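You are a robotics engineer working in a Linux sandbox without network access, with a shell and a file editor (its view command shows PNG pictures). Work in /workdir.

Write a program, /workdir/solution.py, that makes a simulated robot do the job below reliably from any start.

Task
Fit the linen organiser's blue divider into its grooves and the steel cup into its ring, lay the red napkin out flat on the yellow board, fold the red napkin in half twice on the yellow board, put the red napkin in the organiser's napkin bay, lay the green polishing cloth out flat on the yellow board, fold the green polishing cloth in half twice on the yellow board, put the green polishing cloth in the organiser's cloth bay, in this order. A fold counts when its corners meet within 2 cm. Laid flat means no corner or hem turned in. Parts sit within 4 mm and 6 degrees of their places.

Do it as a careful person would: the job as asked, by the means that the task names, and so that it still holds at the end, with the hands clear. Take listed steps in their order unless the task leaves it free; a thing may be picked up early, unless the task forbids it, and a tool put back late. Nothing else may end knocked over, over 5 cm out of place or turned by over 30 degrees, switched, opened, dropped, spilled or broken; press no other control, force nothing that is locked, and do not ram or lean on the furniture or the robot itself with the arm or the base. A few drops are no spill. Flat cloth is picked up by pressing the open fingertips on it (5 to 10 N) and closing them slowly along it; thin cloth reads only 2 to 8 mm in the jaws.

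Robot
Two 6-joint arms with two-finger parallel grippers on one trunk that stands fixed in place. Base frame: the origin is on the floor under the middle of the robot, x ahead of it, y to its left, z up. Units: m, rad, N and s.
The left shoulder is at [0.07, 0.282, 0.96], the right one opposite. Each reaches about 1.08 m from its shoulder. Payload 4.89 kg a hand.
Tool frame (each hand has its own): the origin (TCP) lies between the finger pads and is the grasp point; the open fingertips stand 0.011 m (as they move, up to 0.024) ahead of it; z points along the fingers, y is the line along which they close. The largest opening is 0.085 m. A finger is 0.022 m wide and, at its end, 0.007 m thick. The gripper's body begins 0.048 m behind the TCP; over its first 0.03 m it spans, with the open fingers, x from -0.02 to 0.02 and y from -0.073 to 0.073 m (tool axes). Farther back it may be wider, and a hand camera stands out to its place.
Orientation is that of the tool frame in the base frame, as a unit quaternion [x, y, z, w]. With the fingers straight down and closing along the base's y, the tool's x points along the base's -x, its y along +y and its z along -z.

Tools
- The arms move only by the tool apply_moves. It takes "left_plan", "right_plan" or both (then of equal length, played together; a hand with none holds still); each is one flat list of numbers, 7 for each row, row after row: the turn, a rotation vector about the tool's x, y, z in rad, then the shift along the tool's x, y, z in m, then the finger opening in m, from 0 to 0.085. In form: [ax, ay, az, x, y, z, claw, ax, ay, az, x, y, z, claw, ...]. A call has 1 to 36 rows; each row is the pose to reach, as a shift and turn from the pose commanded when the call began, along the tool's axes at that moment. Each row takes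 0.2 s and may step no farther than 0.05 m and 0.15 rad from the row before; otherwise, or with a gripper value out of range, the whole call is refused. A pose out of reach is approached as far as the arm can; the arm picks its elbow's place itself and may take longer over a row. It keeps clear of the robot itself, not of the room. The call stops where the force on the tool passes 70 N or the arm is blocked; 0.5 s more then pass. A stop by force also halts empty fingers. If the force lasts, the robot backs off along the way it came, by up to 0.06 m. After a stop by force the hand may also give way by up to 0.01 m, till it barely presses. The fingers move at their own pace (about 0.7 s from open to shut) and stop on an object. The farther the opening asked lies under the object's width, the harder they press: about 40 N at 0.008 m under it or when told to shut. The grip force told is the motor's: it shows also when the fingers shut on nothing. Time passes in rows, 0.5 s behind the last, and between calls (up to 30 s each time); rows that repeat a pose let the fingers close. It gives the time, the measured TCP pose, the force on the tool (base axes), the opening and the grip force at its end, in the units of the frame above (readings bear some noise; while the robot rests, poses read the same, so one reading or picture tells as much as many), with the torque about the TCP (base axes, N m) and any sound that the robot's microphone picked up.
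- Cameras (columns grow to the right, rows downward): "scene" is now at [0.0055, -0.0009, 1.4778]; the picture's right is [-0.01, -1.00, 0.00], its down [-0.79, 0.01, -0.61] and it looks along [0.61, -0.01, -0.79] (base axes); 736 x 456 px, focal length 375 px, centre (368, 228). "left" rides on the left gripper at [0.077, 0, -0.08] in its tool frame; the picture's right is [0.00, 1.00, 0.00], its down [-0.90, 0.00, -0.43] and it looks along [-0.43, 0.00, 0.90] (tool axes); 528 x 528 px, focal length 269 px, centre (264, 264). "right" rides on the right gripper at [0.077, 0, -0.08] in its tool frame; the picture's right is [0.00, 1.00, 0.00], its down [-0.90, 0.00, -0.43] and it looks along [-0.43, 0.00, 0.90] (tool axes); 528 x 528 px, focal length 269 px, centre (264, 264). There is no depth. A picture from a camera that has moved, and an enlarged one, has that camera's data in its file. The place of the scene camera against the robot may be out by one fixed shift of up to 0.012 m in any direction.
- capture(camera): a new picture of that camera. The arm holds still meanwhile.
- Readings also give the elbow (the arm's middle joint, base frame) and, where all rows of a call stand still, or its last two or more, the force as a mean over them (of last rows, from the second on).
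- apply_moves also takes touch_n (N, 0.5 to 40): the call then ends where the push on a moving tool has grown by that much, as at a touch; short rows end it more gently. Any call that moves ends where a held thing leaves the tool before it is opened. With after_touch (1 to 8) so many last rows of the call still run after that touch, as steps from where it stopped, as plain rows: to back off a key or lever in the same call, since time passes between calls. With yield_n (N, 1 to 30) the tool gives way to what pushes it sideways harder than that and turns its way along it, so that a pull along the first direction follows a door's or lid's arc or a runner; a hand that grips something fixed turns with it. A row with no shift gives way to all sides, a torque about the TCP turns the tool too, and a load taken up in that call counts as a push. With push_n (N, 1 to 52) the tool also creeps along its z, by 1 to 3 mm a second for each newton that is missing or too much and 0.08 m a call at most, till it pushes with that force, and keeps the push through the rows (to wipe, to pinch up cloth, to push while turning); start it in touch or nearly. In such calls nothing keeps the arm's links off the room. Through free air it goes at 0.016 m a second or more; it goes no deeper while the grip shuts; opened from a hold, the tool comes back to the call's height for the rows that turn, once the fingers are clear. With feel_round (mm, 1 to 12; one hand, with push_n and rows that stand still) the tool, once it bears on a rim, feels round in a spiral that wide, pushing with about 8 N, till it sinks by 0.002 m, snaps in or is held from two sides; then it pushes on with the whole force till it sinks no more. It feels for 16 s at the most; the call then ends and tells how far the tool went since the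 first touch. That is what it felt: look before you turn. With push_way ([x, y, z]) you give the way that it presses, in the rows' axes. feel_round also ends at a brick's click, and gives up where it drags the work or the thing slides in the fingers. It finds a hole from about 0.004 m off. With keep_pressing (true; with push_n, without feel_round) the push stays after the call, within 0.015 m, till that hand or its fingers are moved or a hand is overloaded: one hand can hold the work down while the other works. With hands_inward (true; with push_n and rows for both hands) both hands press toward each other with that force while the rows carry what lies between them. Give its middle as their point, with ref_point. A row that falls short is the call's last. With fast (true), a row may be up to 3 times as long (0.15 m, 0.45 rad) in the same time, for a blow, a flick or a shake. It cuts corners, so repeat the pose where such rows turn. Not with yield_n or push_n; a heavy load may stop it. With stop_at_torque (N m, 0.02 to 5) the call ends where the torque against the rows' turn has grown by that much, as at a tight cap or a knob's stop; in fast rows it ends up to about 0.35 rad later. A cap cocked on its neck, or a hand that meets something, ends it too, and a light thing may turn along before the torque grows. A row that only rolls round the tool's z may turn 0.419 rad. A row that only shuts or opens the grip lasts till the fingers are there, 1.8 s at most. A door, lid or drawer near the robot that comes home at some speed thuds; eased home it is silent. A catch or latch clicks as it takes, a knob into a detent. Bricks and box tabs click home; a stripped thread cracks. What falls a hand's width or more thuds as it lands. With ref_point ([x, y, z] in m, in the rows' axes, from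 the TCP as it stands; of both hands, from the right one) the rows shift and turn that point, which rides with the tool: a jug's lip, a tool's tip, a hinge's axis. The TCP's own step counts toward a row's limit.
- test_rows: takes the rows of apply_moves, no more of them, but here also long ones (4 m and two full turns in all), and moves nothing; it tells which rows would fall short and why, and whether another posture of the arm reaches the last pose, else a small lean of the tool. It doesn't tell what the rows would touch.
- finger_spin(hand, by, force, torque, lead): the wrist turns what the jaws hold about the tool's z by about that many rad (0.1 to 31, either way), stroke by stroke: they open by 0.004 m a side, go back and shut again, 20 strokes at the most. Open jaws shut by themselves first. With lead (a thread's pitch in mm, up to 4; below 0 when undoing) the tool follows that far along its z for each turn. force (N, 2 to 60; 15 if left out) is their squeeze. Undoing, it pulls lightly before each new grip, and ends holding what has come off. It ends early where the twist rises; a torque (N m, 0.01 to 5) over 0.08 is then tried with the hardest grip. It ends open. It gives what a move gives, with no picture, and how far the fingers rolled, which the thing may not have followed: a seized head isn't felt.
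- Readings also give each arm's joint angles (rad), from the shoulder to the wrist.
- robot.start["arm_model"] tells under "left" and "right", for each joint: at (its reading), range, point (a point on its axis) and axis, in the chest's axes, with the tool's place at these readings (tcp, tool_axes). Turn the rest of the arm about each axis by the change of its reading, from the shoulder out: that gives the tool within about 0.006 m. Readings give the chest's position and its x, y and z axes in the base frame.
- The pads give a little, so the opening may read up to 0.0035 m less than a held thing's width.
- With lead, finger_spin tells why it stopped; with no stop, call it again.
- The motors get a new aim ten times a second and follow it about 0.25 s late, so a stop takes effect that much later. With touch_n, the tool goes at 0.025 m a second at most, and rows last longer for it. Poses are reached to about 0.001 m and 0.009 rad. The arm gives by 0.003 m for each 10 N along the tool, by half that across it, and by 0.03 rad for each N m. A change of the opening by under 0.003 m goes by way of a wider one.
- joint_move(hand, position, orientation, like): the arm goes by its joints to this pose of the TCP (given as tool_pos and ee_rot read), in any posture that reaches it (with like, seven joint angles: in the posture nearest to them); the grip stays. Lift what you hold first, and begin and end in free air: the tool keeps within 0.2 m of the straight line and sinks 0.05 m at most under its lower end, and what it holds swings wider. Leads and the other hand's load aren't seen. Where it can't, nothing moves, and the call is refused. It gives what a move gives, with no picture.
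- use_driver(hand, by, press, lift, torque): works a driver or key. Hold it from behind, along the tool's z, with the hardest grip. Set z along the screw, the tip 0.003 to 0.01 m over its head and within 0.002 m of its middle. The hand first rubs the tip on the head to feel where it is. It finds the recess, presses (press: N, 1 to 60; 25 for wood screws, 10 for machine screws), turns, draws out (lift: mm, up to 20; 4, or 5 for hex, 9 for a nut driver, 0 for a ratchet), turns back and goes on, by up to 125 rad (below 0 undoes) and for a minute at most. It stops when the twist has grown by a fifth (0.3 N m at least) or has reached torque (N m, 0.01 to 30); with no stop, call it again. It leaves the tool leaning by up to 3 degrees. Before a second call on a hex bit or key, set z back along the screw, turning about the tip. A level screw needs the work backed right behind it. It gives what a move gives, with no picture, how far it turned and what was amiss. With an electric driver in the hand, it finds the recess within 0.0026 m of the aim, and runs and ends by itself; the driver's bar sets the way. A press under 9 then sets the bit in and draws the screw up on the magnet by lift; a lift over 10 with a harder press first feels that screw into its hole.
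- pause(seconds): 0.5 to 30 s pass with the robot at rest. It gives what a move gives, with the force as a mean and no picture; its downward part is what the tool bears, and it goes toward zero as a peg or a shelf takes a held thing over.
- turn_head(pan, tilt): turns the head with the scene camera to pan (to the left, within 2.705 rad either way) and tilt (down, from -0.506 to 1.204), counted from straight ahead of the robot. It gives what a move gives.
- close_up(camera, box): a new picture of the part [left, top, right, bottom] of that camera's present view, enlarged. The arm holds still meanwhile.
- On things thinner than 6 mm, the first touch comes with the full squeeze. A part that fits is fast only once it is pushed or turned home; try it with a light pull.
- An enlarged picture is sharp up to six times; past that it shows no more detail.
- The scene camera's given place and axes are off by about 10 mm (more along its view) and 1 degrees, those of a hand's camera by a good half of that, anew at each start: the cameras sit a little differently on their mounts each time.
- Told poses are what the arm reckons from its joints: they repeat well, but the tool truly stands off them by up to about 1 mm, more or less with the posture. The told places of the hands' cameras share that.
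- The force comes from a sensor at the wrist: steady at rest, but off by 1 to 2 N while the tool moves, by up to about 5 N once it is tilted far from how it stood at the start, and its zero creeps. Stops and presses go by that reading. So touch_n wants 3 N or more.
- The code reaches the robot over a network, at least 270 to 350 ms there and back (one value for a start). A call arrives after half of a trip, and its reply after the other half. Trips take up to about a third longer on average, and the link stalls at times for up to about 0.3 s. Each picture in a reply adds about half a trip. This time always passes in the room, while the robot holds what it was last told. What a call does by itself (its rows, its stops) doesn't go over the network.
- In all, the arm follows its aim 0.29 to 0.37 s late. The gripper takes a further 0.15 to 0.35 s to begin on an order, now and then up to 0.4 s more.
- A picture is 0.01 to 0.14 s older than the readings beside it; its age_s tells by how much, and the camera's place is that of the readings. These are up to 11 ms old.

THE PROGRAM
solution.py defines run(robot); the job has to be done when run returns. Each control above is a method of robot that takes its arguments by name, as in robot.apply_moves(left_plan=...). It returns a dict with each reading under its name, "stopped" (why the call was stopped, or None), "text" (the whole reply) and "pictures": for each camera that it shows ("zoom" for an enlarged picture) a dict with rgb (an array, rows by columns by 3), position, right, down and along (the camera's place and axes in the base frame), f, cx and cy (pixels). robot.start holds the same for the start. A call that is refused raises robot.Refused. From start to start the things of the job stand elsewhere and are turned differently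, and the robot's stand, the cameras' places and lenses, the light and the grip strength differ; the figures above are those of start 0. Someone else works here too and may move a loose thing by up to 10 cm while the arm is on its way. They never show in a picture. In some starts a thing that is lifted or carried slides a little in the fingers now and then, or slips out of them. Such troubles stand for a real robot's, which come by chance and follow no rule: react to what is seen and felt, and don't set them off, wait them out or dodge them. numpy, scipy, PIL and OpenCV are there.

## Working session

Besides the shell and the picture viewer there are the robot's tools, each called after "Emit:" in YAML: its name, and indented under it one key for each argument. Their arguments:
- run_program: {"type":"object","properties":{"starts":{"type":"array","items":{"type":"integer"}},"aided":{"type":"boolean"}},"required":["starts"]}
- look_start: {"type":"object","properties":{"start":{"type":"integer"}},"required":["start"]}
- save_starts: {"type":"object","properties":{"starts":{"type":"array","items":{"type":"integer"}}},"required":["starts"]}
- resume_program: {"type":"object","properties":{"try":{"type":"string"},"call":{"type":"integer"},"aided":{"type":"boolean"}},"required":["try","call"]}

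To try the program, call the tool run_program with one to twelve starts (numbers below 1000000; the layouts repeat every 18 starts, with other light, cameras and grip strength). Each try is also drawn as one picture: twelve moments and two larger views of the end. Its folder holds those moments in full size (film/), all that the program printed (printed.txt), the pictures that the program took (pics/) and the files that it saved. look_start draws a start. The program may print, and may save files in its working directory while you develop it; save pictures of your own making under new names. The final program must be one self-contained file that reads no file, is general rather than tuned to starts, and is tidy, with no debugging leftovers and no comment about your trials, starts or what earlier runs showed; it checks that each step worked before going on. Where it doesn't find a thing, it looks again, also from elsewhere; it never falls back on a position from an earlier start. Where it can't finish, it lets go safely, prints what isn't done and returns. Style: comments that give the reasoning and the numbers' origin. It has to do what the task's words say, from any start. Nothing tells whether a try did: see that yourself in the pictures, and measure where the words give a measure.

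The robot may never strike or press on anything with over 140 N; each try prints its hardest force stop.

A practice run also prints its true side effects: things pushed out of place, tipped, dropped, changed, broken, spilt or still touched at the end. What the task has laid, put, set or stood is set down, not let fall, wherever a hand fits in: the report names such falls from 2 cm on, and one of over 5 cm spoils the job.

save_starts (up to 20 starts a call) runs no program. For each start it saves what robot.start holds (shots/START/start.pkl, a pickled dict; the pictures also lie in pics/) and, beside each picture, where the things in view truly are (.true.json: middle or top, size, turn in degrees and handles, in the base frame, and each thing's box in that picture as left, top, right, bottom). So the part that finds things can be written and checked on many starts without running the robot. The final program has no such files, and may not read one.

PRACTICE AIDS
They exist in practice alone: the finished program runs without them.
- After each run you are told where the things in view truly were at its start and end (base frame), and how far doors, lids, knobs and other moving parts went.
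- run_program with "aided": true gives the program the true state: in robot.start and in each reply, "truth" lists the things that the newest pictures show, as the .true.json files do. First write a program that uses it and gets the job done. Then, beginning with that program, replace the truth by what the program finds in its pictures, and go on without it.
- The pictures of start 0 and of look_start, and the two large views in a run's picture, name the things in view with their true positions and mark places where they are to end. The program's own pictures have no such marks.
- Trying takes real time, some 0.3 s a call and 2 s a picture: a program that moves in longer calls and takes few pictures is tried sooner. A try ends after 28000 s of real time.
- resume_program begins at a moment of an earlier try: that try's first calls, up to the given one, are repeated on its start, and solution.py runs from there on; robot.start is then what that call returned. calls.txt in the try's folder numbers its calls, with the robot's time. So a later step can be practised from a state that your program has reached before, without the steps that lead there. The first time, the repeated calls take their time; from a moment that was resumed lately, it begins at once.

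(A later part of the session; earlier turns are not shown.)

```bash
cd /workdir/dev; cat src/c_vision.py src/d_eyes.py
```

```text
# ---------------------------------------------------------------- seeing

# Hue range (degrees) and least saturation; wide enough for the cameras' colour casts.
# The blue limit leaves out the pale blue of the next table.
COLOURS = {'yellow': (40, 72, .24), 'red': (-20, 16, .42), 'green': (110, 180, .20), 'blue': (190, 235, .34)}


def disc(radius):
    return cv2.getStructuringElement(cv2.MORPH_ELLIPSE, (2 * radius + 1,) * 2)


def blobs(mask):
    """The outer contours in a mask, largest first."""
    found = cv2.findContours(mask.astype(np.uint8), cv2.RETR_EXTERNAL, cv2.CHAIN_APPROX_NONE)[0]
    return sorted((contour[:, 0] for contour in found), key=cv2.contourArea, reverse=True)


def rectangle(points):
    """Middle, angle of the long side and (long, short) sizes of the least rectangle round the points."""
    middle, size, angle = cv2.minAreaRect(np.float32(points)[:, :2] * 1000)
    angle = np.radians(angle) + (np.pi / 2 if size[1] > size[0] else 0)
    return flat(middle) / 1000, wrap(angle, np.pi), np.sort(size)[::-1] / 1000


class View:
    """A picture with its camera, which `locate` sets in the board frame."""

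    def __init__(self, camera, picture):
        self.camera, self.rgb, self.f = camera, picture['rgb'], picture['f']
        self.centre = np.array([picture['cx'], picture['cy']]) - .5
        self.told = np.array(picture['position']), np.column_stack([picture[k] for k in ('right', 'down', 'along')])
        self.outlines = {}

    def locate(self, origin, axes, mount):
        """`mount` is how the camera truly sits against its told place: a shift and a turn."""
        place, R = self.told
        self.place = (place + R @ mount[:3] - origin) @ axes
        self.R = axes.T @ R @ Rotation.from_rotvec(mount[3:]).as_matrix()
        return self

    def pixels(self, points):
        seen = (points - self.place) @ self.R
        return self.centre + self.f * seen[..., :2] / np.maximum(seen[..., 2:], 1e-3)

    def cast(self, pixels, z):
        """Where the pixels' rays meet the level plane at this height."""
        rays = np.c_[(pixels - self.centre) / self.f, np.ones(len(pixels))] @ self.R.T
        return self.place + rays * ((z - self.place[2]) / np.minimum(rays[:, 2:], -1e-3))

    def plan(self, image, z, middle, half, step):
        """The image as seen straight down on a level plane; columns follow u and rows follow v."""
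        u, v = np.meshgrid(*(m + np.arange(-half, half + step / 2, step) for m in middle[:2]))
        where = self.pixels(np.dstack([u, v, np.full_like(u, z)])).astype(np.float32)
        return cv2.remap(np.float32(image), where[..., 0], where[..., 1], cv2.INTER_LINEAR)

    def mask(self, colour):
        low, high, least = COLOURS[colour]
        smooth = cv2.GaussianBlur(np.float32(self.rgb) / 255, (0, 0), .8)
        hue, saturation, value = np.moveaxis(cv2.cvtColor(smooth, cv2.COLOR_RGB2HSV), -1, 0)
        return ((hue - low) % 360 < high - low) & (saturation > least) & (value > .15)

    def outline(self, colour):
        """Points where the colour falls to half its strength, to a quarter of a pixel."""
        if colour not in self.outlines:
            r, g, b = np.moveaxis(cv2.GaussianBlur(np.float32(self.rgb), (0, 0), .7), -1, 0)
            strength = {'yellow': g - b, 'red': r - g, 'green': g - r}[colour]
            inner = cv2.erode(np.float32(self.mask(colour)), disc(1))
            level = cv2.blur(strength * inner, (21, 21)) / np.maximum(cv2.blur(inner, (21, 21)), 1e-3)
            share = cv2.resize(np.where(level > 5, strength / np.maximum(level, 5), 0), None, fx=4, fy=4)
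            edges = [(edge[::16] - 1.5) / 4 for edge in blobs(share > .5) if cv2.contourArea(edge) > 2000]
            self.outlines[colour] = self.within(np.vstack(edges + [np.zeros((0, 2))]))
        return self.outlines[colour]

    def within(self, pixels):
        return pixels[((pixels > 3) & (pixels < np.array(self.rgb.shape[1::-1]) - 4)).all(1)]

    def outside(self, colour, z, middle, yaw, half):
        """The colour's outline on a plane, and how many pixels it lies outside a rectangle there."""
        points = self.cast(self.outline(colour), z)
        beyond = (np.abs(((points - middle) @ spin(UP, yaw))[:, :2]) - half).max(1)
        return points, beyond * self.f / np.linalg.norm(points - self.place, axis=1)

    def board_errors(self):
        """The cloths hide the board's -u edge, so that one is left out."""
        points, errors = self.outside('yellow', 0, 0, 0, BOARD)
        return np.where(points[:, 0] > -.09, errors, 1e3)

    def label_errors(self, organiser):
        middle, yaw = flat(organiser), organiser[2]
        return np.concatenate([self.outside(colour, FLOOR, middle + spin(UP, yaw) @ place, yaw, LABEL)[1]
                               for colour, place in LABELS.items()])

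    def organiser_guess(self):
        """The organiser's (u, v, yaw) from a patch of the size of one of its labels, or None."""
        for colour, place in LABELS.items():
            for edge in blobs(cv2.morphologyEx(np.uint8(self.mask(colour)), cv2.MORPH_CLOSE, disc(2)))[:8]:
                middle, yaw, size = rectangle(self.cast(edge, FLOOR))
                if np.abs(size / LABEL / 2 - 1).max() < .17 and middle[0] > BOARD[0] and abs(yaw) < .7:
                    return np.r_[(middle - spin(UP, yaw) @ place)[:2], yaw]
        return None

    def divider_errors(self, edge, middle, R):
        """How many pixels each edge point lies outside the outline of a divider in this pose."""
        signs = np.array([(a, b, c) for a in (-1, 1) for b in (-1, 1) for c in (-1, 1)])
        corners = self.pixels(middle + (signs * DIVIDER) @ R.T)
        hull = corners[cv2.convexHull(np.float32(corners), returnPoints=False)[:, 0]]
        sides = np.roll(hull, -1, 0) - hull
        normals = sides[:, ::-1] * [1, -1] / np.linalg.norm(sides, axis=1)[:, None]
        return (edge @ normals.T - (hull * normals).sum(1)).max(1)

    def divider_edge(self):
        pieces = [edge for edge in blobs(self.mask('blue')) if len(edge) > 60]
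        return self.within(np.vstack(pieces + [np.zeros((0, 2))]))[::2]

    def upright_divider(self, foot):
        """The (u, v, yaw) of the divider, standing with its lower edge at this height, or None."""
        edge, best = self.divider_edge(), (0, None)

        def errors(x):
            return self.divider_errors(edge, flat(x) + UP * (foot + DIVIDER[2]), spin(UP, x[2]))
        for piece in blobs(self.mask('blue'))[:3]:
            top = self.cast(piece, foot + 2 * DIVIDER[2])
            middle, yaw, size = rectangle(top)
            if not .09 < size[0] < .22:
                continue
            # Cast on the plane of the top edge, the side face falls toward the camera.
            away = spin(UP, yaw) @ V
            away *= np.sign(away @ (middle - self.place))
            middle = middle + away * (size[1] / 2 - DIVIDER[1])
            pose = fit(errors, [*middle[:2], yaw], [.03, .03, .2], (30, 20, 12, 8, 5, 3, 3, 3))
            best = max(best, ((np.abs(errors(pose)) < 2).sum() * 2 / len(piece), pose), key=lambda b: b[0])
        # The face that the yellow board lights may not show as blue, and then half the outline fits.
        return best[1] if best[0] > .33 else None

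    def divider_ends(self, pose, foot):
        """Where the divider's top edge ends, along its length from `pose`; nan for an end out of view."""
        turn, along = spin(UP, pose[2]), np.arange(-.11, .11, .0002)
        line = flat(pose) + UP * (foot + 2 * DIVIDER[2]) + np.outer(along, turn @ U)
        where = np.float32([self.pixels(line + turn @ V * side) for side in (-.001, 0, .001)])
        blue = cv2.remap(np.float32(self.rgb[..., 2]) - self.rgb[..., 0], where[..., 0], where[..., 1],
                         cv2.INTER_LINEAR, borderValue=np.nan).mean(0)
        ends = []
        for order in (slice(None), slice(None, None, -1)):
            strength = np.nan_to_num(blue[order])
            near = np.argmax(strength > 45)
            # Half way between the ground and the edge's own blue, 2 to 5 mm inside.
            level = (strength[near + 10:near + 25].mean() + strength[max(near - 20, 0)]) / 2 if near < 600 else np.inf
            first = np.argmax(strength > level)
            ends.append(along[order][first] if first > 10 and np.isfinite(blue[order][first - 10]) else np.nan)
        return np.array(ends)

    def cloth(self, colour, low=(-.5, -.4), high=(.17, .4), least=7000):
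        """The outline of the largest piece of this cloth between two places, or None."""
        def above(mask):
            return np.uint8(self.plan(mask, .002, (0, 0), .5, .001) > .5)
        places = np.dstack(np.meshgrid(*[np.arange(-500, 501) / 1000] * 2))
        piece = above(self.mask(colour)) & ((places > low) & (places < high)).all(2)
        piece = cv2.morphologyEx(cv2.morphologyEx(piece, cv2.MORPH_OPEN, disc(1)), cv2.MORPH_CLOSE, disc(9))
        # The green cloth has a pale border, 10 mm wide. On the board, a hem ends where the yellow begins.
        piece = cv2.dilate(piece, np.ones((21, 21) if colour == 'green' else (1, 1)))
        piece |= cv2.dilate(piece, disc(5)) & (np.abs(places) < BOARD - .003).all(2)
        piece &= ~above(np.any([self.mask(other) for other in COLOURS if other != colour], 0))
        edges = blobs(cv2.morphologyEx(piece, cv2.MORPH_OPEN, disc(1)))
        if edges and cv2.contourArea(edges[0]) > least:
            return np.c_[edges[0] / 1000 - .5, np.zeros(len(edges[0]))]
        return None

    def rim_scores(self, z, middle, half, step):
        """For each place in a square, the share of a circle of the cup's size that shows as an edge."""
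        margin = int(round(CUP_RADIUS / step)) + 4
        image = cv2.GaussianBlur(self.plan(np.sqrt(self.rgb / 255), z, middle, half + margin * step, step), (0, 0), .8)
        gu, gv = (cv2.Sobel(image, cv2.CV_32F, *order, scale=1 / 8) for order in ((1, 0), (0, 1)))
        # Edge directions as doubled angles: the steel is lighter than its ground here, darker there.
        cosine, sine, power = (gu * gu - gv * gv).sum(2), (2 * gu * gv).sum(2), (gu * gu + gv * gv).sum(2)
        power += (12 * step) ** 2 * 3
        u, v = np.meshgrid(*[np.arange(-margin, margin + 1) * step] * 2)
        ring = np.exp(-((np.hypot(u, v) - CUP_RADIUS + .0005) / .0012) ** 2)
        angle = 2 * np.arctan2(v, u)
        scores = sum(cv2.filter2D(part / power, -1, np.float32(ring * wave(angle) / ring.sum()))
                     for part, wave in ((cosine, np.cos), (sine, np.sin)))
        return scores[margin:-margin, margin:-margin]


def cup_rim(views, z, middle, half, step=.001):
    """The best place for the cup's rim at this height in a square, and its score from 0 to 1."""
    scores = np.mean([view.rim_scores(z, middle, half, step) for view in views], 0)
    row, column = np.unravel_index(scores.argmax(), scores.shape)
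    return flat(middle) + flat(np.array([column, row]) * step - half), scores.max()


class Eyes:
    """Takes pictures, and finds the board frame and how the hand cameras sit on their mounts."""

    # Camera place, heading and lean of the survey. Opposite headings tell a camera's own shift
    # from the board's, and the spread of places tells its roll from the board's turn.
    SURVEY = {
        RIGHT: [((.17, -.10, .27), V, 0), ((.26, -.07, .20), V, 0), ((.25, 0, .27), -U, 0), ((.12, .02, .20), U, 0),
                ((.03, 0, .27), U, 0), ((-.06, .04, .24), V, .2)],
        LEFT: [((-.08, -.03, .22), V, 0), ((-.10, 0, .27), U, 0), ((-.03, .18, .27), -V, 0), ((-.12, .15, .22), U, 0),
               ((-.30, .02, .30), U, 0)]}

    def __init__(self, hands):
        self.hands = hands
        self.mounts = {camera: np.zeros(6) for camera in (LEFT, RIGHT, 'scene')}
        self.organiser = None       # (u, v, yaw)
        self.edge = None            # the v of the table's front edge

    def placed(self, view):
        return view.locate(self.hands.origin, self.hands.axes, self.mounts[view.camera])

    def snap(self, camera):
        return self.placed(View(camera, self.hands.call('capture', camera=camera)['pictures'][camera]))

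    def look(self, hand, place, way, lean=0.):
        """Bring a hand's camera to this place and take a picture."""
        R = heading(way, lean)
        self.hands.travel({hand: (np.array(place) - R @ CAMERA, R, OPEN)})
        return self.snap(hand)

    def in_organiser(self, place):
        return flat(self.organiser) + spin(UP, self.organiser[2]) @ place

    def sight_board(self):
        """A first board frame from the head camera, good to some 3 cm. The labels tell which way is u."""
        hands, view = self.hands, self.snap('scene')
        heights = np.arange(.55, .95, .002)
        for edge in blobs(view.mask('yellow'))[:2]:
            # The board's known size tells its height.
            view.locate(np.zeros(3), np.eye(3), np.zeros(6))
            z = min(heights, key=lambda z: abs(rectangle(view.cast(edge, z))[2].sum() - 2 * BOARD.sum()))
            middle, yaw, size = rectangle(view.cast(edge, z))
            for quarter in range(4 if np.abs(size - 2 * BOARD).max() < .02 else 0):
                origin, axes = middle + UP * z, spin(UP, yaw + quarter * np.pi / 2)
                self.organiser = view.locate(origin, axes, np.zeros(6)).organiser_guess()
                if self.organiser is not None:
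                    hands.origin, hands.axes = origin, axes
                    return True
        return False

    def find_board(self):
        hands = self.hands
        if self.sight_board():
            return
        # The hands may hide the labels: take them up and aside, then look round.
        hands.go({hand: [(flat(hands.pos(hand)) + UP * 1.08, None, None), (np.array([.5, side, 1.08]), None, None)]
                  for hand, side in ((LEFT, .42), (RIGHT, -.5))})
        for pan, tilt in ((0, .9), (-.3, .8), (.3, .8), (-.8, .8), (.8, .8), (0, .6)):
            hands.call('turn_head', pan=pan, tilt=tilt)
            if self.sight_board():
                return
        raise Unfinished('the yellow board and the organiser were not found')

    def touch_board(self):
        """No picture from above tells the board's height from the camera's, so feel it."""
        hands = self.hands
        hands.travel({RIGHT: (np.array([.03, -.04, .07]), heading(V), 0.)})
        for _ in range(3):
            if hands.go({RIGHT: (hands.pos(RIGHT) - UP * .05, None, None)}, step=.005, touch_n=4):
                hands.press(RIGHT, 4, 5)
                hands.origin = hands.origin + UP * hands.pos(RIGHT)[2]
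                return
        raise Unfinished('the board was not felt where it was seen')

    def touch_edge(self):
        """Feel for the table's front edge with the shut fingertips, from the open side."""
        hands, R = self.hands, spin(U, 1.) @ heading(U)
        hands.travel({RIGHT: (np.array([.12, -BOARD[1] - .07, TABLE - .016]), R, 0.)})
        if not hands.go({RIGHT: (hands.pos(RIGHT) + V * .07, None, None)}, step=.004, touch_n=4):
            raise Unfinished("the table's edge was not felt before the board")
        # What touches is the upper finger's outer edge.
        self.edge = hands.pos(RIGHT)[1] + FINGER * np.cos(1.)
        hands.go({RIGHT: (hands.pos(RIGHT) - V * .02, None, None)})

    def calibrate(self, views):
        """Fit the board frame, the organiser and both camera mounts to the edges in these pictures."""
        hands = self.hands
        origin, axes = hands.origin, hands.axes

        def errors(x, labels):
            hands.origin, hands.axes = origin + axes @ flat(x), axes @ spin(UP, x[2])
            self.organiser, self.mounts[LEFT], self.mounts[RIGHT] = x[3:6], x[6:12], x[12:18]
            # The last two numbers are how far each camera's blur moves an edge, in pixels.
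            return np.concatenate([
                np.r_[self.placed(view).board_errors(), view.label_errors(self.organiser) if labels else []]
                - x[18 + (view.camera == RIGHT)] for view in views])
        spread = [.03, .03, .05] * 2 + [.005, .005, .01, .008, .008, .008] * 2 + [.3, .3]
        # The board comes first: the labels are narrower than the first frame may be off.
        x = fit(lambda x: errors(x, False), np.zeros(20), spread, (60, 50, 40, 30, 20, 12, 8, 5))
        errors(x, False)
        guesses = [guess for guess in (view.organiser_guess() for view in views) if guess is not None]
        if not guesses:
            return False
        x[3:6] = np.median(guesses, 0)
        x = fit(lambda x: errors(x, True), x, spread, (10, 8, 5, 3, 2, 2, 1.5, 1.5))
        misfit = np.abs(errors(x, True))
        # With a right fit, most points that lie near an edge lie on it.
        return (misfit < 1).sum() > max(120 * len(views), .7 * (misfit < 4).sum())

    def survey(self):
        hands = self.hands
        self.find_board()
        hands.park(*HANDS)
        self.touch_board()
        for _ in range(2):
            views = []
            for hand, stations in self.SURVEY.items():
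                views += [self.look(hand, *station) for station in stations]
                hands.park(hand)
            if self.calibrate(views):
                return self.touch_edge()
        raise Unfinished('the pictures of the board and the organiser do not agree')

    def find_organiser(self):
        """The organiser is loose, so look anew where its labels are. A cloth may cover one of them."""
        self.hands.park(LEFT)
        for stations in ((((.17, -.10, .27), V), ((.12, .02, .20), U), ((.26, -.07, .20), V)), (((.12, -.05, .36), U),)):
            views = [self.look(RIGHT, *station) for station in stations]
            guesses = [guess for guess in (view.organiser_guess() for view in views) if guess is not None]
            if guesses:
                self.organiser = fit(lambda x: np.concatenate([view.label_errors(x) for view in views]),
                                     np.median(guesses, 0), [.02, .02, .1], (12, 8, 5, 3, 2, 2))
                return
        raise Unfinished('the organiser was not found')
```

```bash
cd /workdir/dev; cat src/e_parts.py
```

```text
# ---------------------------------------------------------------- the divider and the cup

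class Parts:
    """Fits the two rigid parts. Each has about 1 mm of play in its place."""

    BITE = .027     # how far the fingertips reach down past a part's top; the cup allows 0.028
    HOVER = .055    # the fingertips' height over the grasp, for the last look

    def __init__(self, hands, eyes):
        self.hands, self.eyes = hands, eyes

    def take(self, hand, point, R, least, most):
        """Come down on a part and close on it. False if it is not there with the right width."""
        hands, claw = self.hands, self.hands.claw[hand]
        hands.go({hand: (point + UP * (self.BITE + .012), R, None)}, hold=1)
        hands.go({hand: (point, R, None)}, step=.005, hold=1, touch_n=6)
        if np.linalg.norm(hands.pos(hand) - point) < .003:
            hands.grip(0, hand)
            if least < hands.gap(hand) < most:
                return True
            hands.grip(claw, hand)
        hands.go({hand: (point + UP * self.HOVER, R, None)})
        return False

    def insert(self, hand, seat, R, depth):
        """Lower the held part into a pocket this deep, till the hand is at `seat`. True if it got there.

        The organiser is loose and the divider turns in the fingers under 2 N at one end. So the part
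        goes only 2 mm in at first, and is led round on the rim till the force is gone.
        """
        hands = self.hands
        for _ in range(2):      # the second move takes out what the first one missed
            hands.go({hand: (seat + UP * (depth + .003), R, None)}, step=.01, hold=3)
        free, before = hands.force(hand)[2], UP * .005
        for offset in [np.zeros(3)] + [spin(UP, turn * np.pi / 4) @ U * radius
                                       for radius in (.0012, .0024) for turn in range(8)]:
            if hands.go({hand: (hands.pos(hand) + offset - before, None, None)}, step=.002, hold=4):
                return False
            before = offset
            if hands.force(hand)[2] - free < .7:
                hands.go({hand: (hands.pos(hand) - UP * (depth + .002), None, None)}, step=.004, touch_n=6)
                hands.press(hand, 10, 6)
                return hands.gap(hand) > .001 and hands.pos(hand)[2] - seat[2] < .004
        return False

    def let_go(self, hand, claw):
        hands = self.hands
        hands.go({hand: (hands.pos(hand) + UP * .003, None, None)})
        hands.grip(claw, hand)
        hands.go({hand: (hands.pos(hand) + UP * self.HOVER, None, None)}, step=.02, hold=1)

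    def put_back(self, hand, point, R, claw):
        """Stand a part where it was taken from, to take it anew."""
        hands = self.hands
        hands.go({hand: [(flat(hands.pos(hand)) + UP * (point[2] + .045), None, None), (point + UP * .045, R, None),
                         (point + UP * .025, R, None)]}, step=.025, hold=2)
        hands.go({hand: (point - UP * .004, R, None)}, step=.004, touch_n=8)
        self.let_go(hand, claw)

    # The divider is held by its faces, with the camera on the side away from the robot: there the
    # camera rises as the hand leans out to reach the grooves.

    def divider_grasp(self, pose, offset, lean):
        turn = spin(UP, pose[2])
        height = DIVIDER_FOOT + 2 * DIVIDER[2] - self.BITE
        return flat(pose) + turn @ U * offset + UP * height, turn @ heading(-U, -lean)

    def divider_hold(self, pose):
        """The hand, and the most central and upright hold, that reaches both the divider and its grooves."""
        for lean, offset in ((0, 0), (.2, -.01), (.35, -.02), (.5, -.03), (.65, -.05), (.8, -.05)):
            for hand in (RIGHT, LEFT):
                holds = [self.divider_grasp(place, offset, lean) for place in (pose, self.eyes.organiser)]
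                if all(self.hands.reaches(hand, point + UP * rise, R) for point, R in holds for rise in (0, self.HOVER)):
                    return hand, offset, lean
        raise Unfinished('no hand reaches both the divider and its grooves')

    def find_divider(self):
        for hand, place, way in ((LEFT, (-.05, .14, .26), U), (RIGHT, (.15, -.05, .30), V), (LEFT, (-.2, .05, .33), U)):
            self.hands.park(*set(HANDS) - {hand})
            pose = self.eyes.look(hand, place, way).upright_divider(DIVIDER_FOOT)
            if pose is not None:
                return pose
        raise Unfinished('the divider was not found standing')

    def fit_divider(self):
        hands, eyes = self.hands, self.eyes
        pose = None
        for _ in range(8):
            pose = self.find_divider() if pose is None else pose
            hand, offset, lean = self.divider_hold(pose)
            hands.park(*set(HANDS) - {hand})
            point, R = self.divider_grasp(pose, offset, lean)
            hands.travel({hand: (point + UP * self.HOVER, R, .06)})
            view = eyes.snap(hand)
            aim, pose = pose, view.upright_divider(DIVIDER_FOOT)
            if pose is None or np.linalg.norm((pose - aim)[:2]) > .01:
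                continue
            ends = view.divider_ends(pose, DIVIDER_FOOT)
            if abs(ends[1] - ends[0] - 2 * DIVIDER[0]) < .005:
                pose[:2] += (spin(UP, pose[2]) @ U * ends.mean())[:2]
            point, R = self.divider_grasp(pose, offset, lean)
            if not self.take(hand, point, R, .001, .008):
                continue
            point, R = hands.pos(hand), hands.rot(hand)
            offset = (point - flat(pose)) @ spin(UP, pose[2]) @ U
            seat, turned = self.divider_grasp(eyes.organiser, offset, lean)
            seat[2] = point[2] + FLOOR - DIVIDER_FOOT
            eyes.snap(hand)
            hands.go({hand: [(point + UP * .038, None, None), (seat + UP * .039, turned, None)]}, step=.025, hold=2)
            if hands.gap(hand) < .001:
                hands.grip(.06, hand)
                pose = None
                continue
            eyes.snap(hand)
            if self.insert(hand, seat, turned, WALL - FLOOR):
                self.let_go(hand, .04)
                return eyes.snap(hand).upright_divider(FLOOR)
            self.put_back(hand, point, R, .06)
            eyes.find_organiser()

    # The cup is held across, with the hand leaning straight away from its arm's base if need be.

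    def cup_grasp(self, hand, place, foot, lean):
        return flat(place) + UP * (foot + CUP_HEIGHT - self.BITE), heading(self.hands.outward(hand, place), lean)

    def cup_hold(self, place):
        for lean in (0, .15, .3, .45, .6):
            for hand in HANDS:
                holds = [self.cup_grasp(hand, at, TABLE, lean) for at in (place, self.eyes.in_organiser(RING))]
                if all(self.hands.reaches(hand, point + UP * rise, R) for point, R in holds for rise in (0, self.HOVER)):
                    return hand, lean
        raise Unfinished('no hand reaches both the cup and its ring')

    def find_cup(self):
        """Where the cup stands, and whether the green hem is at its wall.

        Only the cup's rim is a circle of its size in the same place from two sides.
        """
        self.hands.park(RIGHT)
        for middle, half in (((-.11, .17), .14), ((-.1, .05), .25)):
            views = [self.eyes.look(LEFT, (middle[0] - .06, middle[1] + side, .16 + half), U) for side in (-.05, .03)]
            place, score = cup_rim(views, TABLE + CUP_HEIGHT, middle, half)
            if score > .5:
                cloth = views[1].cloth('green')
                return place, cloth is not None and np.linalg.norm(cloth - place, axis=1).min() < CUP_RADIUS + .008
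        raise Unfinished('the cup was not found standing')

    def take_cup(self, hand, place, R):
        """Aim anew from right above the cup and take it. Returns the grasp point, or None."""
        hands, height = self.hands, ground(place) + CUP_HEIGHT
        hands.park(*set(HANDS) - {hand})
        hands.travel({hand: (place + UP * (height - self.BITE + self.HOVER), R, OPEN)})
        place, score = cup_rim([self.eyes.snap(hand)], height, place, .012, .0004)
        point = place + UP * (height - self.BITE)
        return point if score > .45 and self.take(hand, point, R, .044, .054) else None

    def free_cup(self, place):
        """A hem that is caught on the cup would come along with it, but it slides off over the rim.

        So tip the cup toward the cloth, hold the cloth down, draw the cup away and stand it on the board.
        """
        hands = self.hands
        lean = next((lean for lean in (.5, .4, .3) if hands.reaches(LEFT, place + UP * .1, heading(-U, lean))), .2)
        R, tilt = heading(-U, lean), lean + .9      # past a lean of 0.9 the forearm nears the table
        point = self.take_cup(LEFT, place, R)
        if point is None:
            return
        edge = flat(point) - U * CUP_RADIUS + UP * TABLE
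        turns = [(part, spin(-V, tilt * part)) for part in np.linspace(0, 1, 15)]
        arc = [(edge + UP * .003 + np.array([.04, 0, .012]) * part + turn @ (point - edge), turn @ R, 0.)
               for part, turn in turns]
        if not hands.play({LEFT: arc}):
            pin, pinning = place + np.array([-.06, -.11, TABLE]), heading(V, .6)
            hands.travel({RIGHT: (pin + np.array([0, -.06, .1]), pinning, .02)}, hold=0)
            hands.go({RIGHT: [(pin + UP * height, None, None) for height in (.025, .015, .008)]}, hold=1)
            hands.press(RIGHT, 8, 6)
            hands.go({LEFT: [(hands.pos(LEFT) + U * x + UP * .012, None, None) for x in (.04, .125)]}, step=.005, touch_n=8)
            hands.go({RIGHT: (pin + np.array([0, -.06, .1]), None, None)}, step=.025)
            hands.park(RIGHT)
        if hands.gap(LEFT) > .04:
            spot = np.array([-.07, .04, CUP_HEIGHT - self.BITE])
            hands.go({LEFT: [(flat(hands.pos(LEFT)) * [1, 0, 0] + spot * [0, 1, 1] + UP * .015, None, None),
                             (spot + UP * .012, R, None)]}, step=.015, hold=1)
            hands.go({LEFT: (spot - UP * .003, None, None)}, step=.004, touch_n=5)
        self.let_go(LEFT, OPEN)

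    def fit_cup(self):
        hands, eyes = self.hands, self.eyes
        for _ in range(8):
            place, caught = self.find_cup()
            if caught:
                self.free_cup(place)
                continue
            eyes.find_organiser()
            hand, lean = self.cup_hold(place)
            R = self.cup_grasp(hand, place, TABLE, lean)[1]
            point = self.take_cup(hand, place, R)
            if point is None:
                continue
            seat, turned = self.cup_grasp(hand, eyes.in_organiser(RING), FLOOR, lean)
            hands.go({hand: [(flat(point) + UP * (seat[2] + .031), None, None), (seat + UP * .031, turned, None)]},
                     step=.02, hold=1)
            if hands.gap(hand) < .04:
                hands.grip(OPEN, hand)
            elif self.insert(hand, seat, turned, RING_TOP - FLOOR):
                self.let_go(hand, OPEN)
                return cup_rim([eyes.snap(hand)], FLOOR + CUP_HEIGHT, seat, .012, .0004)
            else:
                self.put_back(hand, point, R, OPEN)
        raise Unfinished('the cup would not go into its ring')
```

```bash
cd /workdir/dev; cat src/f_cloths.py
```

```text
# ---------------------------------------------------------------- the cloths

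def corners_of(outline, angle):
    """The outline's corners, by their sides in the turned frame: (-, -), (+, -), (+, +), (-, +)."""
    return np.array([outline[(outline @ spin(UP, angle) @ way).argmax()] for way in (-U - V, U - V, U + V, V - U)])


def slant(outline, edge):
    """How far most of the outline is turned from the board's edges. What hangs off the table is left out."""
    chords = np.roll(outline, -12, 0) - np.roll(outline, 12, 0)
    chords = chords[(outline[:, 1] > edge + .005) & (outline[:, 0] > outline[:, 0].max() - .2)]
    return np.angle(np.sum((chords[:, 0] + 1j * chords[:, 1]) ** 4)) / 4


def short(claw):
    """How far the fingertips stand behind their shut place at this opening."""
    return TIP - np.interp(claw, (0, .02, .04, .06, OPEN), (TIP, .0237, .0222, .0185, .011))


def rolled(roll):
    """Tool axes with the fingers swung from straight down toward +v, closing in that same plane."""
    return spin(U, roll) @ heading(U)


class Cloths:
    """Lays out, folds and stows the cloths.

    A pinch leaves a lasting crease, which shortens the cloth and spoils the folds. So a cloth is
    slid till a hem sticks out over the table's edge, and is taken there with a finger on each face.
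    """

    OVERHANG = .022     # a longer hem droops too steeply to be scooped up
    SLANT = .3
    BITE = .019         # how much of it comes between the pads

    def __init__(self, hands, eyes):
        self.hands, self.eyes = hands, eyes

    def find(self, colour, first=RIGHT):
        """The cloth's outline. The right camera sees all of the board, the left one the table before it."""
        stations = {RIGHT: ((0, -.11, .34), V), LEFT: ((-.30, 0, .33), U)}
        for hand in sorted(HANDS, key=lambda hand: hand != first):
            self.hands.park(*set(HANDS) - {hand})
            outline = self.eyes.look(hand, *stations[hand]).cloth(colour)
            if outline is not None:
                return outline
        raise Unfinished(f'the {colour} cloth was not found')

    def slide(self, hand, point, R, legs, claw=OPEN):
        """Press the open fingertips on a point, and draw the cloth along. Each leg is (place, turn, opening)."""
        hands = self.hands
        hands.park(*set(HANDS) - {hand})
        point = flat(point) + UP * (ground(point) - short(claw))
        hands.travel({hand: (point + UP * .08, R, claw)}, hold=0)
        hands.go({hand: [(point + UP * height, R, claw) for height in (.04, .025, .015, .009, .005)]}, hold=1)
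        stops = [np.r_[hands.pos(hand)[:2], 0, claw]] * 4
        for place, angle, claw in legs:
            change = np.r_[place[:2], angle, claw] - stops[-1]
            rows = int(max(np.linalg.norm(change[:2]) / .012, abs(change[2]) / .06, abs(change[3]) / .003)) + 2
            stops += list(stops[-1] + np.outer(np.arange(1, rows + 1) / rows, change))
            stops += stops[-1:] * (5 if abs(change[3]) > .001 else 0)      # the fingers start up to 0.75 s late
        stops += stops[-1:]
        for first in range(0, len(stops), 36):
            height = hands.pos(hand)[2] + short(hands.claw[hand])
            hands.play({hand: [(np.array([u, v, height - short(claw)]), spin(UP, angle) @ R, claw)
                               for u, v, angle, claw in stops[first:first + 36]]}, push_n=5)
        hands.go({hand: (hands.pos(hand) + UP * .05, None, None)}, step=.025)

    def scoop(self, hand, u):
        """Take the hem that sticks out over the table's edge. True if the fingers hold it.

        Shut on straight, the drooping hem would buckle. So the lower finger first rises along the
        table's face till it carries the hem, and then stays where it is while the upper one comes down.
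        """
        hands, R, claw = self.hands, rolled(1.), .06

        def lower_tip(v, z, claw):
            tip = np.array([u, self.eyes.edge + v, TABLE + z])
            return tip + R[:, 2] * short(claw) + np.cross(U, R[:, 2]) * claw / 2, R, claw
        hands.travel({hand: lower_tip(-.028, -.028, claw)}, hold=0)
        hands.go({hand: lower_tip(-.004, -.028, claw)}, step=.01, hold=1)
        hands.go({hand: [lower_tip(-.004, 0, claw)] + [lower_tip(-.003, .001, left) for left in np.linspace(.05, 0, 6)]},
                 step=.008, hold=1)
        hands.grip(0, hand)
        return hands.gap(hand) > .0005

    def draw_out(self, *holding):
        """Open a little, and draw the lower finger out from under the hem."""
        hands = self.hands
        hands.grip(.012, *holding)
        back = {hand: unit(flat(-hands.rot(hand)[:, 2])) for hand in holding}
        hands.go({hand: [(hands.pos(hand) + back[hand] * x + UP * z, None, None) for x, z in ((.03, .003), (.04, .04))]
                  for hand in holding}, step=.008)

    def make_way(self, u):
        """Swing the right arm's shoulder out of the place where the left wrist goes to scoop."""
        self.hands.travel({RIGHT: (np.array([u, .03, .15]), rolled(.9), .06)}, hold=0)

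    def arch(self, hem, post, angle):
        """Bring a hem over the board's corner at `post`: shut by a little, the fingers raise an arch in it."""
        side, turn = np.sign(post[1]), spin(UP, angle)
        near = (hem - post) @ turn
        start = post + turn @ np.array([near[np.abs(near[:, 1] + side * .01) < .02, 0].mean() - .014, -side * .009, 0])
        by = -side * max(.4 + side * angle, 0)
        end = post + spin(UP, angle + by) @ np.array([-.003, -side * .009, 0])
        self.slide(LEFT, start, turn @ heading(U), [(start, 0, .037), (end, by, .037), (end, by, .055)], .055)

    def lay_out(self, colour):
        """Bring the open cloth to the middle of the board. Returns its corners."""
        step, hand = -BOARD[0], LEFT
        for _ in range(7):
            outline = self.find(colour, hand)
            corners = corners_of(outline, slant(outline, self.eyes.edge))
            angle = bearing(corners[2] - corners[1]) - np.pi / 2
            turn, middle, hand = spin(UP, angle), corners.mean(0), LEFT
            whole = outline[(outline - corners[1]) @ turn @ U > -.012]
            hem = whole[np.abs(whole[:, 1]) < BOARD[1]]
            behind = hem[hem[:, 0] < step + .002]
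            side = np.sign(middle[1])
            post = np.array([step, side * BOARD[1], 0])
            if middle[0] > step + .05:
                middle, angle = self.pose(corners)
                if np.abs(middle).max() < .012 and abs(angle) < .06:
                    return corners
                self.slide(RIGHT, middle, spin(UP, angle) @ heading(V), [(0 * U, -angle, OPEN)])
                hand = RIGHT
            elif len(hem) and hem[:, 0].min() > step + .03:
                # The fingers cannot climb the edge either, so they press on the part that is over it.
                middle = corners[1:3].mean(0) - turn @ U * CLOTHS[colour] / 2
                across = np.clip(outline[np.abs(outline[:, 0] - step - .025) < .001, 1], -BOARD[1], BOARD[1])
                point = np.array([step + .015, (across.min() + across.max()) / 2, 0])
                self.slide(LEFT, point, heading(U), [(point + U * .03, 0, OPEN), (turn.T @ (point - middle), -angle, OPEN)])
                hand = RIGHT
            elif len(behind) < len(hem) - 6:
                # Where a hem crosses the edge aslant, the part on the board lifts the next part up.
                pivot, by = middle, 0.
                if len(behind):
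                    lead = np.sign(hem[:, 1].mean() - behind[:, 1].mean())
                    pivot, by = behind[(behind[:, 1] * lead).argmax()], -lead * max(self.SLANT + lead * angle, 0)
                middle[0] = min(middle[0], step - .09)
                turned = pivot + spin(UP, by) @ (middle - pivot)
                level = turned - V * max(turned[1], 0)
                self.slide(LEFT, middle, spin(UP, -by) @ heading(U),
                           [(place, by, OPEN) for place in (turned, level, level * V + U * (step - .016))])
            elif -side * angle > .04 and (post - corners[1]) @ turn @ U < .03:
                self.arch(whole, post, angle)
            else:
                by = -side * .17 - angle
                pivot = post - turn @ U * ((post - corners[1]) @ turn @ U)
                turned = pivot + spin(UP, by) @ (middle - pivot)
                end = turned + post - pivot - U * .008 + V * side * max(.06 - abs(turned[1]), 0)
                self.slide(LEFT, middle, spin(UP, -by) @ heading(U), [(turned, by, OPEN), (end, by, OPEN)])
        raise Unfinished(f'the {colour} cloth would not lie flat on the board')

    @staticmethod
    def pose(corners):
        """The middle of four corners, and how far their sides are turned."""
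        sides = np.roll(corners, -1, 0) - corners
        return corners.mean(0), bearing(sides[0] - sides[2] + np.cross(sides[1] - sides[3], UP))

    def carry(self, grips, stops, step=.02, hold=0):
        """Move the hands, each at its own u, through stops of (v, z, roll)."""
        return self.hands.go({hand: [(np.array([u, v, z]), rolled(roll), None) for v, z, roll in stops]
                              for hand, u in grips.items()}, step=step, hold=hold)

    def present(self, colour, corners, u, turn=0.):
        """Turn the cloth, and slide it till its -v hem sticks out over the table's edge. Returns that hem's ends."""
        middle, angle = self.pose(corners)
        corners = np.roll(corners, -1 if turn else 0, 0)
        lengths = np.linalg.norm(corners[[3, 2]] - corners[:2], axis=1)
        end = np.array([u, self.eyes.edge - self.OVERHANG + lengths.mean() / 2, 0])
        for _ in range(4):
            legs = [(u * U, turn - angle, OPEN)] if turn else []
            self.slide(RIGHT, middle, spin(UP, angle) @ heading(V), legs + [(end, turn - angle, OPEN)])
            corners, turn = corners_of(self.find(colour), 0), 0.
            # The hem droops, so its place is told by the far side.
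            corners[:2, 1] = corners[[3, 2], 1] - lengths
            middle, angle = self.pose(corners)
            if abs(middle[0] - u) < .012 and np.abs(corners[:2, 1] - self.eyes.edge + self.OVERHANG).max() < .006:
                return corners[:2]
        raise Unfinished(f"the {colour} cloth's hem would not come to the table's edge")

    def fold(self, colour, held, inset):
        """Take the hem by the corners in `held`, and lay the cloth down so that they end on the other hem's."""
        hands, eyes, edge = self.hands, self.eyes, self.eyes.edge
        grips = {hand: corner[0] + inset[hand] for hand, corner in held.items()}
        if LEFT in grips:
            self.make_way(grips[RIGHT])
            self.scoop(LEFT, grips[LEFT])
            self.carry({LEFT: grips[LEFT]}, [(edge, .004, .5)])
        self.scoop(RIGHT, grips[RIGHT])
        hang, hem = CLOTHS[colour] - self.BITE, -CLOTHS[colour] / 4
        # Drawn in over the table's edge, the free hem is stroked backward and cannot turn under.
        self.carry(grips, [(edge + .007, .03, .5), (-.12, .15, .4), (-.12, hang + .02, .3), (edge - .033, hang + .02, .3),
                           (edge - .033, hang - .035, .3)], hold=2)
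        self.carry(grips, [(hem + .06, hang - .035, .3), (hem + .15, hang - .123, .3), (hem + .085, .07, .35)], .013, 2)
        shifts = {}
        for hand, corner in held.items():
            outline = eyes.snap(hand).cloth(colour, (corner[0] - .15, hem - .05), (corner[0] + .15, hem + .08), 2000)
            free = corners_of(outline, 0)[0 if inset[hand] > 0 else 1]
            shifts[hand] = free - corner
        across = np.mean([shift[0] for shift in shifts.values()])
        hands.go({hand: [(np.array([grips[hand] + across, edge + shift[1] + v, z]), rolled(.9), None)
                         for v, z in ((.02, .035), (.003, .019))] for hand, shift in shifts.items()}, step=.01, hold=1)
        self.draw_out(*grips)
        return corners_of(self.find(colour), 0)

    def fold_once(self, colour, corners):
        left, right = self.present(colour, corners, .01)
        return self.fold(colour, {LEFT: left, RIGHT: right}, {LEFT: .018, RIGHT: -.018})

    def fold_again(self, colour, corners):
        corner = self.present(colour, corners, .05, -np.pi / 2)[0]
        return self.fold(colour, {RIGHT: corner}, {RIGHT: .055})

    def stow(self, colour, corners):
        size, edge = CLOTHS[colour], self.eyes.edge
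        left, right = self.present(colour, corners, .05)
        grip = left[0] + .055
        self.scoop(RIGHT, grip)
        self.carry({RIGHT: grip}, [(edge + .007, .03, .9), (-.14, .18, .45)])
        self.eyes.snap(RIGHT)
        u, v, _ = self.eyes.in_organiser(BAYS[colour]) + U * (grip - (left + right)[0] / 2)
        hang, roll = size / 2 - self.BITE, .45 if colour == 'red' else .3
        self.carry({RIGHT: u}, [(v + .045, .18, roll)], hold=2)
        self.carry({RIGHT: u}, [(v + .045, hang, roll), (v + .01, hang - .01, roll)], .01)
        self.eyes.snap(RIGHT)
        self.carry({RIGHT: u}, [(v - .02, hang - .045, roll), (v - .03, .025, roll)], .01)
        self.eyes.snap(RIGHT)
        self.hands.grip(.012, RIGHT)
        self.carry({RIGHT: u}, [(v - .04, .055, roll), (v - .04, .1, roll)], .008)
        return self.eyes.look(RIGHT, np.array([u, v - .12, .27]), V).cloth(colour, (u - .1, v - .1), (u + .1, v + .1))
```

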